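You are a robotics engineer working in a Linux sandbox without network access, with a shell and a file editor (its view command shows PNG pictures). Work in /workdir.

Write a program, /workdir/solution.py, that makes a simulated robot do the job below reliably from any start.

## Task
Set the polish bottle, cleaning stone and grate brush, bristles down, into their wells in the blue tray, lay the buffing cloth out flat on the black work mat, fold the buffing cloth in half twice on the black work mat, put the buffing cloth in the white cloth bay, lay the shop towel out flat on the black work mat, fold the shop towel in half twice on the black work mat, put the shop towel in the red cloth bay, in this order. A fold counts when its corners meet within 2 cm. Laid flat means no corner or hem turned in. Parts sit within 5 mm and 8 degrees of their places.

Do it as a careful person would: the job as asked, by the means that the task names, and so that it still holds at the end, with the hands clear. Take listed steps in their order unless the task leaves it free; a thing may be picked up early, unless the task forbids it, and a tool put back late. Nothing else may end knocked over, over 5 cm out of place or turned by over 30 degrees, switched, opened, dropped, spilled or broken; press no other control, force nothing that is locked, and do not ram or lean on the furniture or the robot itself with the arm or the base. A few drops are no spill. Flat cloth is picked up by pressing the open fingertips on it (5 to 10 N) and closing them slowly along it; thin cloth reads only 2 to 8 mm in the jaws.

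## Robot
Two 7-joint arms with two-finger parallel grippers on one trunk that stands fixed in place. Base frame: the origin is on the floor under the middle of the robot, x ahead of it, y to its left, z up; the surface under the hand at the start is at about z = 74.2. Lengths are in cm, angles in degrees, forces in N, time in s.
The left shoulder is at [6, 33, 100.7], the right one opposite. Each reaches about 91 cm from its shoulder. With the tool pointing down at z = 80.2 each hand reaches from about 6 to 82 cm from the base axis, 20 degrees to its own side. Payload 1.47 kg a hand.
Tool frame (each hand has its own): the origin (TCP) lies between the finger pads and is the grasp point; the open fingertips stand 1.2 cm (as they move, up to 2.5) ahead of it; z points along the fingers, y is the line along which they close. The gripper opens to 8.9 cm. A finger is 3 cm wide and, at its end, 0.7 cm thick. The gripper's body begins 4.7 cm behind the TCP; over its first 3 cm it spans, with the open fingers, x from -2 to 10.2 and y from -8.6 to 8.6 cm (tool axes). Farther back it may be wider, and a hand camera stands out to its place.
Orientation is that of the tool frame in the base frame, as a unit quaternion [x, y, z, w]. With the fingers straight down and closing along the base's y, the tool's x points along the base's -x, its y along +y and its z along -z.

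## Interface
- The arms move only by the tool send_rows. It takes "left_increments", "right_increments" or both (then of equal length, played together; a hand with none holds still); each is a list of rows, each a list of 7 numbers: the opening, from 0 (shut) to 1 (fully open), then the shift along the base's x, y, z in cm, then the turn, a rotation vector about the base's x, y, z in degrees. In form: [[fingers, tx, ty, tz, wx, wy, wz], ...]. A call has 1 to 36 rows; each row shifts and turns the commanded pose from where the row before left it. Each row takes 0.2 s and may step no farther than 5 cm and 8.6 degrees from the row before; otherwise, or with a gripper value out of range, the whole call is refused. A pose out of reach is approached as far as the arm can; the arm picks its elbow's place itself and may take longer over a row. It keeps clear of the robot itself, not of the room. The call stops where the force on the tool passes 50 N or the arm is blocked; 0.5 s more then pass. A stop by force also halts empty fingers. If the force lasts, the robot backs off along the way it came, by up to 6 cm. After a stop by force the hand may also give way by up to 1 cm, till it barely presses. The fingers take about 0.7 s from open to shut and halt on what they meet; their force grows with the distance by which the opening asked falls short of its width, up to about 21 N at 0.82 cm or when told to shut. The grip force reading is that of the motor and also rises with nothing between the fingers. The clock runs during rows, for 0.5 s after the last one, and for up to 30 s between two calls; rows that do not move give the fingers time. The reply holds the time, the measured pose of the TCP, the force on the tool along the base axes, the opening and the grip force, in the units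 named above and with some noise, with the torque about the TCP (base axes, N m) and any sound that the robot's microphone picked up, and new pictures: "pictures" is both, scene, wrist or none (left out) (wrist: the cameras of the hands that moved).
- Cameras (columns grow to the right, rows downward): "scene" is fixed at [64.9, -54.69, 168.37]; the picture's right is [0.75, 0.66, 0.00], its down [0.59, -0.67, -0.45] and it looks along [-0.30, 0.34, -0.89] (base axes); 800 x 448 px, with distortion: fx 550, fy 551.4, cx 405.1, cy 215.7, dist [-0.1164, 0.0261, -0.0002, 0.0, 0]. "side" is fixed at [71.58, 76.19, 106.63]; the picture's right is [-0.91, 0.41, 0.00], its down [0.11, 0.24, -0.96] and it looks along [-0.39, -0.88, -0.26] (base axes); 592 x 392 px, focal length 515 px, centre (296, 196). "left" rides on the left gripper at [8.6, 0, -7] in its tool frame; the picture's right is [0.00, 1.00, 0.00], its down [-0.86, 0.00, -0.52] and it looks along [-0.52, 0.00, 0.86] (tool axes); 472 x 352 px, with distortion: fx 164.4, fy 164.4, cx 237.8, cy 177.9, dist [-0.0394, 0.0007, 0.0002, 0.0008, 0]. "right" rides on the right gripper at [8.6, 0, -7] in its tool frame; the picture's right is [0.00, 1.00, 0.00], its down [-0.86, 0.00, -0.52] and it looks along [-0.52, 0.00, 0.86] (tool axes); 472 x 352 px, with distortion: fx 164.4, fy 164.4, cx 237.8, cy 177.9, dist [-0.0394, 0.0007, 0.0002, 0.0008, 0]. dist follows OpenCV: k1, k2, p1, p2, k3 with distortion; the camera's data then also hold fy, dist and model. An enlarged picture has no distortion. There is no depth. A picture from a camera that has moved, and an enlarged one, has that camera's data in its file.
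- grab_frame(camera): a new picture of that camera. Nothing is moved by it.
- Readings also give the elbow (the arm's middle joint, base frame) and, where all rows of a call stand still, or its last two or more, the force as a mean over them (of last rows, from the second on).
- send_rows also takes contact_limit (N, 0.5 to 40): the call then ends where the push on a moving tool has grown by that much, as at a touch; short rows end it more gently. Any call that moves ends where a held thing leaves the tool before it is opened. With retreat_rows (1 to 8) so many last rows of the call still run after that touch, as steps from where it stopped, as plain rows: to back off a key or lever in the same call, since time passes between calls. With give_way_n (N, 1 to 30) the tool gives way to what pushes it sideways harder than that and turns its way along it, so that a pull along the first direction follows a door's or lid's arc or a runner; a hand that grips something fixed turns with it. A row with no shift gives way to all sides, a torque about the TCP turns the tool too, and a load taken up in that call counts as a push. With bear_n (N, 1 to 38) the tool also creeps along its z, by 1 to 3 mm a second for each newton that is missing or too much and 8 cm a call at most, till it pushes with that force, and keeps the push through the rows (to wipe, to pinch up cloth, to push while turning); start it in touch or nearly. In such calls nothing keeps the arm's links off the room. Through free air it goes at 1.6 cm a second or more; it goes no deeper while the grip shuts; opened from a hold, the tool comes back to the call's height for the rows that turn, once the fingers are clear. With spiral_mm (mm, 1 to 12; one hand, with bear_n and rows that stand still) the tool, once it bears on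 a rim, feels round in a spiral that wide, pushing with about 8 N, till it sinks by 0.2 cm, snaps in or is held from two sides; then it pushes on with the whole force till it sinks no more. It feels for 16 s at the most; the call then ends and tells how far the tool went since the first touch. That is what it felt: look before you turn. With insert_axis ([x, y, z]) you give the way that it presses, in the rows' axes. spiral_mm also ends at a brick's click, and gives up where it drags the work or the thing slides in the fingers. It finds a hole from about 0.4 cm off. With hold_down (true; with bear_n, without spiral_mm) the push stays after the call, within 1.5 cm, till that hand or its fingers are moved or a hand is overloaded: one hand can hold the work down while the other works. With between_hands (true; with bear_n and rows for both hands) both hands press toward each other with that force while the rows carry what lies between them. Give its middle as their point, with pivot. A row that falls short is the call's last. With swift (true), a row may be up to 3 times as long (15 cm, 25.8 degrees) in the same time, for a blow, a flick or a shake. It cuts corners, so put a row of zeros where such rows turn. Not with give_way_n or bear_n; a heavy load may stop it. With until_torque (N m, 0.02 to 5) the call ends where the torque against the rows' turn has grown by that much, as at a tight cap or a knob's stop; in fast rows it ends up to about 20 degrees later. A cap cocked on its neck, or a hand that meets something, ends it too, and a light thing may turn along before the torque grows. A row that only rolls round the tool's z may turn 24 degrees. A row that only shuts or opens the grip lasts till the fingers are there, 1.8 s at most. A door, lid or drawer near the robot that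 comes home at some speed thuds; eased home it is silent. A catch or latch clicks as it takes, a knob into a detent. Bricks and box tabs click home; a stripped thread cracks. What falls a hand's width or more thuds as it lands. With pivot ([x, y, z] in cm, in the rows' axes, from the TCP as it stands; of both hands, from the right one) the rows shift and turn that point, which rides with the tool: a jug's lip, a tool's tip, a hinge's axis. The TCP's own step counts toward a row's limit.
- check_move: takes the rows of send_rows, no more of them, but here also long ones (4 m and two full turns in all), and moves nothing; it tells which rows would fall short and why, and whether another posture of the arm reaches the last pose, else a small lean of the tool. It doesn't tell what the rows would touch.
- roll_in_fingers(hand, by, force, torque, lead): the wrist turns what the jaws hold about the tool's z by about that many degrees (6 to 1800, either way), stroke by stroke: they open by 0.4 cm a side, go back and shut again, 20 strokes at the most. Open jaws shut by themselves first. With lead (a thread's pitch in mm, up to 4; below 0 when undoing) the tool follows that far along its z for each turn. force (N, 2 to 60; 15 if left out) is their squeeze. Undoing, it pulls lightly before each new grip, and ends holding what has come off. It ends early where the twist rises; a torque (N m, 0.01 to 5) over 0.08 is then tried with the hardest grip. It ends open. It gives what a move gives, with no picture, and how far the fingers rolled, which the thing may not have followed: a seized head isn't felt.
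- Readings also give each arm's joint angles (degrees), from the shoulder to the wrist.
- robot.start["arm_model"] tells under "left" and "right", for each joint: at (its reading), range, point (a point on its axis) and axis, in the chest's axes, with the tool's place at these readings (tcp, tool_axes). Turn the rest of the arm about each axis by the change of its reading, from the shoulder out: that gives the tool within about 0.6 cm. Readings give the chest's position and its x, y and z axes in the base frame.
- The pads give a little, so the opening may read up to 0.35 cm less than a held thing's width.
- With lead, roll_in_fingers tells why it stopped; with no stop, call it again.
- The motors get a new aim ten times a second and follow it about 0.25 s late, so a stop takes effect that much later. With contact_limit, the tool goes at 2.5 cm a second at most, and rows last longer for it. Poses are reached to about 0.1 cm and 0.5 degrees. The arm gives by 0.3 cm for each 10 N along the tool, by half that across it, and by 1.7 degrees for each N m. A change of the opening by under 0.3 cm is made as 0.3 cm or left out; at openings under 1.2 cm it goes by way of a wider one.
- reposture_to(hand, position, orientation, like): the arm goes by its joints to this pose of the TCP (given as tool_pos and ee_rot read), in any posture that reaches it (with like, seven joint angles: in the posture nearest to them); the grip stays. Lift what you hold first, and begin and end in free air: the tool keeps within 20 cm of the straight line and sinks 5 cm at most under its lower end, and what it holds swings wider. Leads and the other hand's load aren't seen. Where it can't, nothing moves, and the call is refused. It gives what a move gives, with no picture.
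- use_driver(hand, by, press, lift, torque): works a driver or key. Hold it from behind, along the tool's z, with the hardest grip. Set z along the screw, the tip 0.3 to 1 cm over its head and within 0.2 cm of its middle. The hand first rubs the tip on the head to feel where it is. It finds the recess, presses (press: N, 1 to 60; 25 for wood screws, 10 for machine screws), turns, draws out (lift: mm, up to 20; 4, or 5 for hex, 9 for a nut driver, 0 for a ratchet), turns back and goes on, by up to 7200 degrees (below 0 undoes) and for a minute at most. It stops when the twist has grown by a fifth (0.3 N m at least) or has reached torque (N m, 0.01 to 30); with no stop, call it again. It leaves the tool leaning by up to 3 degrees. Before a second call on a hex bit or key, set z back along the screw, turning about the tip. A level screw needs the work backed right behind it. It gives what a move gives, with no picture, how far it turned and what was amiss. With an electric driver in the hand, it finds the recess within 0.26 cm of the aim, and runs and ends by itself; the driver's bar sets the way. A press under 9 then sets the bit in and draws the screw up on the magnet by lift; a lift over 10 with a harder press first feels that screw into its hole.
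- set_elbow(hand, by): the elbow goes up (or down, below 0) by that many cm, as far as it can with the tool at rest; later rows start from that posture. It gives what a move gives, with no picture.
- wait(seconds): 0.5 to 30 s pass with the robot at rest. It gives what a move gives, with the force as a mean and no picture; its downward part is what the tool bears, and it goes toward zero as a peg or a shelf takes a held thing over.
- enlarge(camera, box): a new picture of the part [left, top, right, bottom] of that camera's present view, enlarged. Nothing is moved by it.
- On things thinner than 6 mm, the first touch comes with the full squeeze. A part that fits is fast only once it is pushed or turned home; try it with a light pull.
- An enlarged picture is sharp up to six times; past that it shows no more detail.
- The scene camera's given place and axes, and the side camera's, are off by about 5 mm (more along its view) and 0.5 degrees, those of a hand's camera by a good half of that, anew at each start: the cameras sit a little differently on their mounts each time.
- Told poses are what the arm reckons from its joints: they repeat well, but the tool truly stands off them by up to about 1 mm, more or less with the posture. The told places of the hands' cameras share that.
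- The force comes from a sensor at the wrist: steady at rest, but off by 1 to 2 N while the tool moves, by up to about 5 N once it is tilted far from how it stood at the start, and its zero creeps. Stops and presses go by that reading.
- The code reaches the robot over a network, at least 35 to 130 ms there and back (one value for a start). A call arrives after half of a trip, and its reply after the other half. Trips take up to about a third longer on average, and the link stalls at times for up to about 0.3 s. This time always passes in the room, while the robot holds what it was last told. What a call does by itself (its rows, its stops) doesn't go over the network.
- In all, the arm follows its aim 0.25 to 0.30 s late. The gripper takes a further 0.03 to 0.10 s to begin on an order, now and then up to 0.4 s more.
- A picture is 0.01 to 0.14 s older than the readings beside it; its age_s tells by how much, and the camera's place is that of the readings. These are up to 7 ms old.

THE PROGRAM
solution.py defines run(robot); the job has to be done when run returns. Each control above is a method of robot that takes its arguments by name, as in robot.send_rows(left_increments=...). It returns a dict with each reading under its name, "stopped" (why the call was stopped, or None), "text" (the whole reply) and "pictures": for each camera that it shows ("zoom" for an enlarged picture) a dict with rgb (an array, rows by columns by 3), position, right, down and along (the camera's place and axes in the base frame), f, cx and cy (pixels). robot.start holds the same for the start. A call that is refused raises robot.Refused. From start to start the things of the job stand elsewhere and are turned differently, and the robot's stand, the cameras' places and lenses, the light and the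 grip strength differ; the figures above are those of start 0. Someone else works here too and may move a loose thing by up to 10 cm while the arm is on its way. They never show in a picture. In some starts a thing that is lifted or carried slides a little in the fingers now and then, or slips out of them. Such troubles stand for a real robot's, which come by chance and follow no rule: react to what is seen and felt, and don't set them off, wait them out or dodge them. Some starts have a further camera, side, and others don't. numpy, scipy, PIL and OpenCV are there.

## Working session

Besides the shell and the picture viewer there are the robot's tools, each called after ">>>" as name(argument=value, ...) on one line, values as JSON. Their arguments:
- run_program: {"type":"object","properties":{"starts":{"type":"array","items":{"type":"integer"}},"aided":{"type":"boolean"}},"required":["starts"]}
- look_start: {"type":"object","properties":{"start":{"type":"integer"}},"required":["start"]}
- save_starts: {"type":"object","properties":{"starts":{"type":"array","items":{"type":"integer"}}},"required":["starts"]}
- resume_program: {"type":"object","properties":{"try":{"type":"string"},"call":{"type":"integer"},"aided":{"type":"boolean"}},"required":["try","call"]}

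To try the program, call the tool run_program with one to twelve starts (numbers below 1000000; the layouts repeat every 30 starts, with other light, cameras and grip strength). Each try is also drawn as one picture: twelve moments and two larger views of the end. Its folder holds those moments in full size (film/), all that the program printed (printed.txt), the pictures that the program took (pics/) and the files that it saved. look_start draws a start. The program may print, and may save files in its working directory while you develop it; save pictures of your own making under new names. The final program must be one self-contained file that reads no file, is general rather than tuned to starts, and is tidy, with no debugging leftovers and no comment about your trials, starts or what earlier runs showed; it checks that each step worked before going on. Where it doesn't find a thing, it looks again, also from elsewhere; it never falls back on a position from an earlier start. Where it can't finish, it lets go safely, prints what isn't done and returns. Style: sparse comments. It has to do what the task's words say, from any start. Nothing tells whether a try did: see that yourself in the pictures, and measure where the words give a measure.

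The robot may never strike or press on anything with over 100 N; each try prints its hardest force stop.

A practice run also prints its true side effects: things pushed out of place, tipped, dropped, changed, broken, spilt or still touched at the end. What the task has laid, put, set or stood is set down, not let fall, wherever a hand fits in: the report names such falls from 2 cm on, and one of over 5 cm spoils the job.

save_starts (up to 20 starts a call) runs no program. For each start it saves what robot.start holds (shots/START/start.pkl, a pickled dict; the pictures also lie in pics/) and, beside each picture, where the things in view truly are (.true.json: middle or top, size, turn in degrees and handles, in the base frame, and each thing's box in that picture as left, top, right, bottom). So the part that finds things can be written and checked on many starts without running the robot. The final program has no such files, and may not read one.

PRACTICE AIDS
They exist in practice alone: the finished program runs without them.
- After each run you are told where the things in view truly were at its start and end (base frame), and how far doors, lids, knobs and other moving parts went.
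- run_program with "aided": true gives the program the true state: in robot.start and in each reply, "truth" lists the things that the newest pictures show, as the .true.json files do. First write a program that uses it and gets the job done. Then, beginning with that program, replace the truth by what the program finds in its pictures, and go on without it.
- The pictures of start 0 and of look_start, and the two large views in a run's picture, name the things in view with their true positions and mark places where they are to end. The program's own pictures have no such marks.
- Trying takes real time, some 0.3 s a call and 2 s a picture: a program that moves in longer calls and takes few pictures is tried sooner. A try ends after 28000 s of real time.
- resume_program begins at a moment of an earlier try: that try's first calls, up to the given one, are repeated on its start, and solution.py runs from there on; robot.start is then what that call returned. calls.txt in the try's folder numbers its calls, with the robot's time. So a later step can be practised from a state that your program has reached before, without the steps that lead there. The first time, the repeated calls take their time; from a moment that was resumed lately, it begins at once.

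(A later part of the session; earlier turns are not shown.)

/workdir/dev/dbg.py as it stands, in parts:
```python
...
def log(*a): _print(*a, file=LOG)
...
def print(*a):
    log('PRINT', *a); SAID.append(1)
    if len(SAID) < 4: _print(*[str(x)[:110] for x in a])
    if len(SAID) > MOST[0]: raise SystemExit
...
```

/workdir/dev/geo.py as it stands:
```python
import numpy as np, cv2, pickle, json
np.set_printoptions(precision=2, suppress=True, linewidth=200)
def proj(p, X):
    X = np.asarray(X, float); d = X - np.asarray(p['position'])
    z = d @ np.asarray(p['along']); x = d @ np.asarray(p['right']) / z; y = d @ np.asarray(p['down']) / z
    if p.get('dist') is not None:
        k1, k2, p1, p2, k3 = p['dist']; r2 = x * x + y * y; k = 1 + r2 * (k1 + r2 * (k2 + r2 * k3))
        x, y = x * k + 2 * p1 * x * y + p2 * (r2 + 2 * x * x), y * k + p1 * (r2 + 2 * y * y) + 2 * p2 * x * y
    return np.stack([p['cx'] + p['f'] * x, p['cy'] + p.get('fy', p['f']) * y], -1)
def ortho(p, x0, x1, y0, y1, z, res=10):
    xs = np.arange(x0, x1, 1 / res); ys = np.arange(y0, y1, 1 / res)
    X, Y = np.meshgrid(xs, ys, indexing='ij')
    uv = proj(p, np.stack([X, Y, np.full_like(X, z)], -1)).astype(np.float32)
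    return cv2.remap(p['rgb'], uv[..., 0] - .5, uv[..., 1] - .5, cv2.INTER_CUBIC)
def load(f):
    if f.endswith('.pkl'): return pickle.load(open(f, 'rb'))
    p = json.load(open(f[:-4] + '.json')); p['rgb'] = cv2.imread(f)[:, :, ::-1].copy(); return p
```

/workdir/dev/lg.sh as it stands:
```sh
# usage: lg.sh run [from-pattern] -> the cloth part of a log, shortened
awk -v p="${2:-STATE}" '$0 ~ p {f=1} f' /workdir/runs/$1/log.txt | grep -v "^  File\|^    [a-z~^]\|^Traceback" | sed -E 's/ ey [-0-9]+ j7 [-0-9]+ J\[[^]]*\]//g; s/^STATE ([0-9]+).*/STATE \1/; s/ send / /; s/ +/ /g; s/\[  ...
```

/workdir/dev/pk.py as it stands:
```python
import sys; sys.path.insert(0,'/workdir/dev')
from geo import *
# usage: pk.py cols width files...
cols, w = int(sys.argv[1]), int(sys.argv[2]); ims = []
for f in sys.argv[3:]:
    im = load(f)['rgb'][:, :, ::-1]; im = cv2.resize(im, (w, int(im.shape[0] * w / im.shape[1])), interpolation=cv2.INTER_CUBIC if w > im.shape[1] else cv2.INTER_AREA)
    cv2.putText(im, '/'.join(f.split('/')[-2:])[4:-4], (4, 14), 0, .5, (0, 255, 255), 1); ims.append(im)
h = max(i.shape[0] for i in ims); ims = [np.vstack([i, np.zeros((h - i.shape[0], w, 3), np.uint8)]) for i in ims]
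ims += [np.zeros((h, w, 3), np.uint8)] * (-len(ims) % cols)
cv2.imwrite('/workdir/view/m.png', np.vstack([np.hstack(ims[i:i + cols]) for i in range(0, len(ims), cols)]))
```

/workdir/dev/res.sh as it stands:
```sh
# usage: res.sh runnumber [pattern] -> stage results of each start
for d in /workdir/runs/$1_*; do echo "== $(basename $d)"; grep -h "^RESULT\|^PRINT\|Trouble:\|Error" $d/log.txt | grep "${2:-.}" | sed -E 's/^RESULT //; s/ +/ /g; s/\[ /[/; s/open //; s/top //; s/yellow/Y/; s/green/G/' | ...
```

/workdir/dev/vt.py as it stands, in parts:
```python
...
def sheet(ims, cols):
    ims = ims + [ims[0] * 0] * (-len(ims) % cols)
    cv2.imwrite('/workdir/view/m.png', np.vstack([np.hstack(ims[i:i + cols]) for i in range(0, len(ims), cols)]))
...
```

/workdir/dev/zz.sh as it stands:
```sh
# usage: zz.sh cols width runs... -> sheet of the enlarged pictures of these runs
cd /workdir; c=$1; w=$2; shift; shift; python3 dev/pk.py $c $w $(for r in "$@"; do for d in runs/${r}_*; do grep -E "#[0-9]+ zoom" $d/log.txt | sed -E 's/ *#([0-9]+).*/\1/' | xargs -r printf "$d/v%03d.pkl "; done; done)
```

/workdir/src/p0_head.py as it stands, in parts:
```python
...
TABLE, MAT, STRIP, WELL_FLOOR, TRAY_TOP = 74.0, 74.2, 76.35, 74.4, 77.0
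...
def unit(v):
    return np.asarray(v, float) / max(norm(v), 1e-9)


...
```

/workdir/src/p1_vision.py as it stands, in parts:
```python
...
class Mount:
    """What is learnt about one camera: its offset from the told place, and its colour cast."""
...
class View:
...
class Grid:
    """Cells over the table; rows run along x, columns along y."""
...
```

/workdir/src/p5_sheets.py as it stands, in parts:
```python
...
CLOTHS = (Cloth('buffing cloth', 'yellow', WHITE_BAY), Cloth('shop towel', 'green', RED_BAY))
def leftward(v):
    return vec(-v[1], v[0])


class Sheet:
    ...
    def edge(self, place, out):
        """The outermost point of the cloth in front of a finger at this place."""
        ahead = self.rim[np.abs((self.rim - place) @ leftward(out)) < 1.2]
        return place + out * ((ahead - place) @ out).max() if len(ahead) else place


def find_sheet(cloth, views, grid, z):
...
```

```bash
cd /workdir; sh dev/res.sh 095; sh dev/zz.sh 5 260 095
```

```text
== 095_start0
Y sweep #11 hand [32.39 -21.29 76.74] op 3.07 F [-0.4 -1.8 3.4] bot [ 31.1 -22.5 74.2] upper [ 30.3 -22.4 75.6]
Y sweep #14 hand [32.44 -20.43 76.96] op 2.69 F [-0.4 0.6 5.9] bot [ 31.2 -22.9 74.3] upper [ 30.1 -21.6 75.7]
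Y sweep #17 hand [32.43 -20.62 76.86] op 1.66 F [-11.8 -7. 41.8] bot [ 31.2 -22.9 74.3] upper [ 30.3 -20.2 75.5]
Y meet #20 hand [32.36 -21.34 77.1 ] op 0.51 F [-0.3 -0.1 1. ] bot [ 31.2 -23. 74.3] upper [ 30.2 -20.7 75.4]
Y up #25 hand [32.4 -20.37 80.13] op 0.19 F [-0.4 -0.7 0.2] bot [ 31.2 -23. 74.3] upper [ 30.2 -20. 78.4]
Y sweep #34 hand [32.26 3.65 76.81] op 1.66 F [-0.5 2.1 6. ] bot [30.4 4.6 74.2] upper [29.7 3.7 75.4]
Y sweep #37 hand [32.13 2.7 76.98] op 1.28 F [0.3 -0.5 4.9] bot [30.4 4.9 74.3] upper [29.7 3.7 75.5]
Y sweep #40 hand [32.2 3.28 76.83] op 0.99 F [-0.8 0.9 8. ] bot [30.4 4.9 74.2] upper [29.7 3.8 75.3]
Y meet #43 hand [32.16 3.77 76.86] op 0.51 F [-0.2 -0.9 3.2] bot [30.4 4.9 74.2] upper [29.7 3.6 75.5]
Y up #48 hand [32.03 2.78 79.78] op 0.0 F [-0.1 -0.1 -0.2] bot [30.4 4.9 74.3] upper [29.6 3.7 75.5]
```

View /workdir/view/m.png

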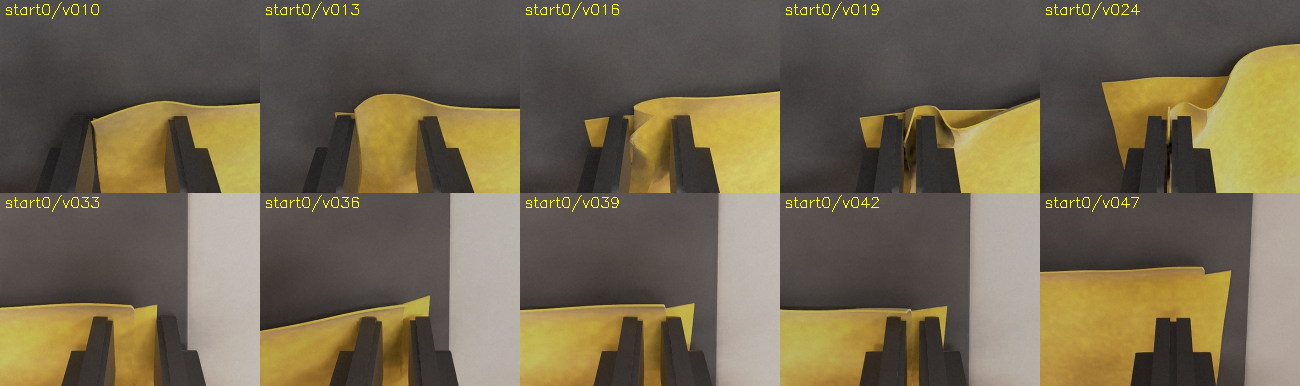

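```bash
cd /workdir; sh dev/lg.sh 092_start5 "^put_away" 190 | head -24; sh dev/lg.sh 092_start11 "^first_fold" 200 | head -19 | tail -15; for s in 5 11 7; do grep -h "RESULT" runs/092_start$s/log.txt | grep -A1 "yellow fold" | grep seen; done; python3 dev/pk.py 3 400 runs/092_start5/v13[89].pkl runs/092_start5/v153.pkl
```

```text
put_away (buffing cloth [area 196 corners [[29.2,-3.3],[44.7,-3.8],[45.1,10.0],[30.9,11.3]] sides [15.49 13.77 14.27 14.67] gaps [0.52 0.5 1.33 0.89]])
 #140 t244.9 l [41.97 37.95 98.05] F[0.2,-0.2,-0.5] op 2.39 gf 0.1 
aim (buffing cloth [area 196 corners [[29.2,-3.3],[44.7,-3.8],[45.1,10.0],[30.9,11.3]] sides [15.49 13.77 14.27 14.67] gaps [0.52 0.5 1.33 0.89]] )
 #141 t247.7 r [37.03 -2.1 86.01] F[-0.6,0.3,-0.1] op 2.36 gf 0.1 
 #142 look right
 -> aim {right:[[36.93 -3.46] yaw -2]}
 #143 t255.4 r [36.93 -2.53 77.13] F[-0.2,0.4,-0.1] op 1.33 gf 0.1 
 #144 t256.7 r [37. -2.99 76.85] F[-0.2,-0.4,2.1] op 0.27 gf 7.6 
 #145 t257.7 r [37. -3. 76.85] F[-0.2,-0.8,2.1] op 0.27 gf 7.8 
RESULT hook scooped op 0.27 2.39
 #146 t260.6 r [37.22 6.98 93.31] F[0.3,-0.4,-0.1] op 0.23 gf 6.6 
 #147 t268.4 r [39.78 -34.84 103.94] F[-0.8,0.3,-0.4] op 0.23 gf 6.2 
 #148 t269.1 r [39.9 -36.22 103.98] F[-0.2,0.3,-0.2] op 0.23 gf 6.6 
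 #149 t276.5 r [37.63 -40.43 77.84] F[0.0,0.6,0.7] op 0.23 gf 7.1 
 #150 t279.1 r [39.06 -40.43 92.07] F[0.0,0.4,0.4] op 2.39 gf 0.1 
 #151 t280.6 r [31.36 -33.3 92.92] F[0.3,0.2,0.0] op 2.39 gf 0.2 
 #152 t281.7 repo {'hand': 'right','position': [31.36,-33.3,92.92],'orientation': [0.708,-0.706,0.001,0.001],'like': [-0.6777575757156349,np.float64(-43.38787272960038),0,158.3,0,69.5,111.5]
 #153 look right
 true [[26.8,-49.3,75.8],[26.4,-46.2,75.8],[23.3,-46.2,74.6],[23.4,-47.2,75.1]] d [3.1 3.3 1.1 4.1 4.8 3.2] open 0.29 top 77.0
RESULT yellow bay #153 c0 [26.8 -49.3 75.8] rel [[-0.4,3.1,0.0],[-3.5,3.1,-1.2],[-3.4,2.1,-0.7]] max 4.8 xy 4.7
RESULT seen area 219 sides [17. 15.2 15.2 16.4] gaps [2.1 2.6 1.2 0.8]
STATE 153
 #154 t283.0 r [27.38 -45.49 89.95] F[-0.2,0.2,0.2] op 2.39 gf 0.1 
 #155 t284.0 repo {'hand': 'right','position': [27.38,-45.49,89.95],'orientation': [-0.705,0.709,0.001,0.0],'like': [-30.293080873446034,np.float64(-42.06920791340494),0,163.1,0,63.5,80.1]} 
 #122 look left
 -> aim {right:[[68.27 -12.44] yaw -92] left:[[68.87 11.72] yaw 268]}
pinch ({right:[[68.27 -12.44] yaw -92] left:[[68.87 11.72] yaw 268]})
 #123 t212.4 l [67.94 11.78 77.27] F[0.2,0.3,-0.1] op 4.59 gf 0.1 r [67.29 -12.31 77.26] F[-0.4,-0.2,-0.7] op 4.59 gf 0.0 
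 #124 t214.4 l [67.99 11.76 76.88] F[0.1,-0.1,0.1] op 4.59 gf 0.1 r [67.35 -12.47 76.76] F[-0.2,0.1,-0.1] op 4.59 gf 0.0 
 #125 t217.4 {'bear_n': 6} l [66.28 11.76 76.78] F[1.6,-0.2,4.4] op 0.55 gf 1.1 r [65.71 -12.35 76.83] F[2.5,0.3,4.3] op 0.41 gf 2.8 
 #126 t219.0 l [66.07 11.78 76.78] F[1.3,-0.1,2.1] op 0.55 gf 0.9 r [65.48 -12.35 76.81] F[-0.4,-0.4,3.6] op 0.22 gf 4.6 
 #127 t220.0 l [66.08 11.78 76.76] F[0.6,-0.3,2.1] op 0.18 gf 28.0 r [65.45 -12.34 76.81] F[-0.1,0.0,3.3] op 0.18 gf 25.7 
 #128 t221.0 l [64.53 11.82 79.65] F[0.3,-0.3,-0.2] op 0.18 gf 28.2 r [63.9 -12.35 79.6 ] F[-0.1,0.0,-0.6] op 0.18 gf 25.3 
tighten (1.50)
 #129 t222.6 {'contact_limit': 2} l [64.49 12.05 79.65] F[-0.2,-1.6,-0.1] op 0.18 gf 27.9 r [63.93 -12.51 79.62] F[-0.3,1.5,-0.4] op 0.18 gf 25.3 5 (left hand): the force on the tool changed by as muc
 #130 t223.6 l [64.49 12.05 79.64] F[-0.3,-1.4,-0.2] op 0.18 gf 27.6 r [63.93 -12.51 79.61] F[-0.3,1.5,-0.3] op 0.18 gf 25.5 
 -> tighten 12.28
 #131 t227.4 l [43.69 13.42 78.3 ] F[0.1,-1.6,-0.2] op 0.18 gf 28.3 r [43.11 -11.15 78.26] F[0.1,1.4,-0.2] op 0.18 gf 25.4 
 #132 t231.2 l [39.92 13.43 82.08] F[0.3,-0.3,-0.1] op 2.37 gf 0.1 r [39.32 -11.06 82.08] F[0.0,0.1,-0.2] op 2.41 gf 0.1 
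RESULT   seen area 380 sides [14.3 28.  14.  28.2] gaps [0.3 0.6 0.5 0.6]
RESULT   seen area 196 sides [15.5 13.8 14.3 14.7] gaps [0.5 0.5 1.3 0.9]
RESULT   seen area 400 sides [14.7 28.  14.  28.8] gaps [1.2 0.4 0.5 0.5]
RESULT   seen area 191 sides [16.4 13.3 14.7 13.2] gaps [0.6 0.9 1.5 0.2]
RESULT   seen area 377 sides [14.2 27.9 13.7 27.8] gaps [0.2 0.5 0.5 0.4]
RESULT   seen area 189 sides [15.7 13.5 14.3 13.9] gaps [0.7 0.5 1.  0.8]
```

View /workdir/view/m.png

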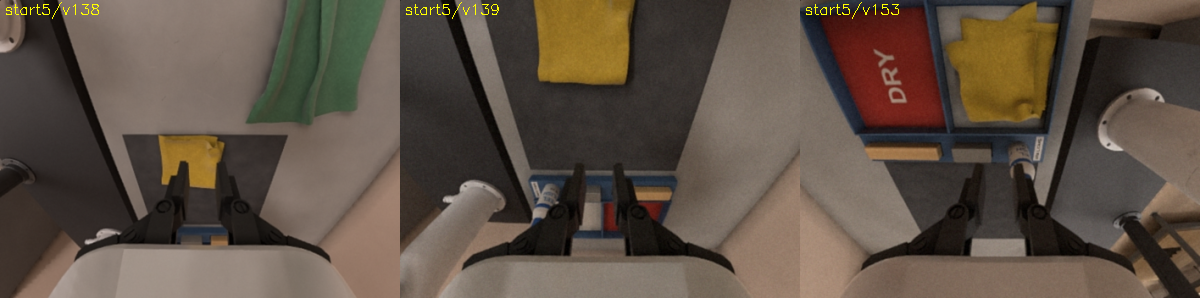

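```bash
cd /workdir; cat dev/geo.py | head -30; cat > dev/rf.py <<'E'
import sys, re, glob, pickle, ast
exec(''.join(open(f).read() for f in sorted(glob.glob('/workdir/src/p[0-8]*.py'))))
np.set_printoptions(precision=1, suppress=True, linewidth=200)
def view(d, n):
    p = pickle.load(open(f'{d}/v{n:03d}.pkl', 'rb')); m = Mount(); m.offset, m.white = p['offset'], p['white']
    return View(p, m, p['pose'][p['hand'] + '_opening']), p
def sheet_at(d, n, cloth, count=2):
    vs = [view(d, k) for k in range(n - count + 1, n + 1)]
    c = np.array([t for _, p in vs for t in p['truth'] if t['name'] == cloth.name][-1]['own_corners'])
    a = c[:, :2].mean(0)
    return find_sheet(cloth, [v for v, _ in vs], Grid(a - 30, a + 30, .15), MAT + .1), c
def stages(d):
    out = {}
    for l in open(d + '/log.txt'):
        m = re.match(r'RESULT (yellow|green) (\w+) #(\d+)', l)
        if m: out[m[1], m[2]] = int(m[3])
    return out
E
cat > /tmp/t.py <<'E'
exec(open('/workdir/dev/rf.py').read())
def crease(sheet, side):
    out = sheet.outs[side]; a, b = sheet.corners[side], sheet.corners[(side + 1) % 4]
    pts = np.array([sheet.edge(a + (b - a) * t, out) for t in np.linspace(.15, .85, 9)])
    along = leftward(out); k, c = np.polyfit((pts - a) @ along, (pts - a) @ out, 1)
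    return a + out * c, unit(out - along * k)
def mirror(p, line): return p - 2 * line[1] * ((p - line[0]) @ line[1])
for d in sorted(glob.glob('/workdir/runs/092_*') + glob.glob('/workdir/runs/076_*')):
    S = stages(d)
    for cloth in CLOTHS:
        if (cloth.tint, 'fold1') not in S: continue
        f, c0 = sheet_at(d, S[cloth.tint, 'flat'], cloth); s, c = sheet_at(d, S[cloth.tint, 'fold1'], cloth)
        L = crease(s, 1)
        print(d[-8:], cloth.tint[0], 'true', c[2, :2] - c[1, :2], c[3, :2] - c[0, :2], 'pred', mirror(f.corners[1], L) - f.corners[0], mirror(f.corners[2], L) - f.corners[3], 'base', c[1, :2] - f.corners[0], c[0, :2] - f.corners[3], 'rim', s.corners[0] - f.corners[0], s.corners[3] - f.corners[3])
E
python3 /tmp/t.py | sed -E 's/\[ +/[/g; s/ +/ /g'
```

```text
import numpy as np, cv2, pickle, json
np.set_printoptions(precision=2, suppress=True, linewidth=200)
def proj(p, X):
    X = np.asarray(X, float); d = X - np.asarray(p['position'])
    z = d @ np.asarray(p['along']); x = d @ np.asarray(p['right']) / z; y = d @ np.asarray(p['down']) / z
    if p.get('dist') is not None:
        k1, k2, p1, p2, k3 = p['dist']; r2 = x * x + y * y; k = 1 + r2 * (k1 + r2 * (k2 + r2 * k3))
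        x, y = x * k + 2 * p1 * x * y + p2 * (r2 + 2 * x * x), y * k + p1 * (r2 + 2 * y * y) + 2 * p2 * x * y
    return np.stack([p['cx'] + p['f'] * x, p['cy'] + p.get('fy', p['f']) * y], -1)
def ortho(p, x0, x1, y0, y1, z, res=10):
    xs = np.arange(x0, x1, 1 / res); ys = np.arange(y0, y1, 1 / res)
    X, Y = np.meshgrid(xs, ys, indexing='ij')
    uv = proj(p, np.stack([X, Y, np.full_like(X, z)], -1)).astype(np.float32)
    return cv2.remap(p['rgb'], uv[..., 0] - .5, uv[..., 1] - .5, cv2.INTER_CUBIC)
def load(f):
    if f.endswith('.pkl'): return pickle.load(open(f, 'rb'))
    p = json.load(open(f[:-4] + '.json')); p['rgb'] = cv2.imread(f)[:, :, ::-1].copy(); return p
6_start0 y true [-0.5 0.4] [0.1 0.1] pred [-1.5 -1.3] [-2. -1.4] base [0.4 -0.3] [-0.1 0.2] rim [-0.6 0. ] [-0.4 0.2]
6_start0 g true [-0.2 0.1] [-0.9 -0.5] pred [-0.7 -0.8] [-1.7 -1.3] base [0.3 0.2] [0.4 0.2] rim [-0.5 -0.2] [-1.1 0. ]
_start28 y true [-0.8 0.4] [0.6 0.3] pred [-0.9 -0.8] [-0.7 -0.7] base [0.5 -0.2] [-0. 0.2] rim [-0.7 -0. ] [0. 0.4]
_start28 g true [-0.7 0.2] [-0.3 0.1] pred [-1. -0.1] [-1.5 -0.7] base [0.4 0.2] [0.3 -0.1] rim [-0.8 -0. ] [-0.7 -0.1]
6_start3 y true [-0.8 0.7] [0.9 0.2] pred [-1.4 -0.1] [-0.2 -0.7] base [0.2 -0.1] [-0.1 0. ] rim [-0.8 0.1] [0.3 0.2]
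6_start3 g true [-0.6 0.2] [-0.4 0. ] pred [-1. -0.2] [-1.9 -0.3] base [0.3 0.1] [0.1 -0. ] rim [-0.7 -0.1] [-0.6 0.1]
6_start9 y true [-0.7 0.4] [0.3 0. ] pred [-1. -0.8] [-1.1 -1.2] base [0.5 -0.2] [0.2 0.2] rim [-0.6 0.1] [0.1 0.2]
6_start9 g true [-1. 0.4] [-0.3 0.2] pred [-1.2 0.4] [-1.3 -0.4] base [0.4 0.2] [0. 0.] rim [-1.1 0.2] [-0.8 0.1]
2_start1 y true [-0.7 0.4] [0.2 0. ] pred [-1.1 -0.6] [-0.1 -0.4] base [0.2 -0.2] [0.6 0.4] rim [-1. 0.] [0.3 0.3]
_start11 y true [-2.7 1.9] [0.8 1.5] pred [-3.3 1.3] [-0. 0.9] base [0.3 -0.1] [-0.1 -0. ] rim [-3. 0.6] [0.2 1.3]
_start11 g true [-0.6 0.1] [-0.1 0.1] pred [-0.4 -0.6] [-1. -0.8] base [0.4 0.1] [0.4 -0.1] rim [-0.6 -0.1] [-0.3 0.2]
_start12 y true [-0.6 0.4] [0.4 -0.1] pred [-1.2 -0.2] [-0.6 -0.6] base [0.3 -0. ] [0.5 0.1] rim [-0.7 0.1] [0.3 0.2]
_start12 g true [-0.9 0.3] [0. 0.2] pred [-1.1 -0.2] [-1.2 -0.4] base [0.4 0.2] [0.2 -0.2] rim [-0.9 0. ] [-0.4 0.1]
_start15 y true [-0.6 0.1] [0.1 -0.2] pred [-1.1 -0.7] [-1. -1.] base [0.1 0. ] [0.2 0.3] rim [-0.8 0. ] [-0.1 0.3]
_start15 g true [-1.3 0.4] [-0.7 0.1] pred [-1.3 0.5] [-1. -0.2] base [0.5 0.2] [0.3 0. ] rim [-1.3 0.1] [-1. 0.1]
2_start2 y true [-0.5 0.2] [0.1 -0.2] pred [-0.8 -0.8] [-0.7 -0.9] base [0.3 -0.1] [0.1 0.3] rim [-0.6 -0.1] [-0.1 0.3]
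2_start5 y true [-0.6 0.4] [0.4 0. ] pred [-0.7 -1.4] [-1.4 -1.6] base [0.4 -0.1] [-0.1 -0.1] rim [-0.7 -0.1] [-0.1 0.1]
2_start7 y true [-0.7 0.4] [0.5 0.1] pred [-1.1 -0.9] [-0.9 -1. ] base [0.2 -0.2] [0. 0.1] rim [-0.8 -0. ] [0.1 0.1]
2_start7 g true [-1. 0.] [-0.5 0.1] pred [-0.6 -1.2] [-1.9 -1.6] base [0.4 0.1] [0.4 0. ] rim [-1. -0.2] [-0.9 0.1]
```

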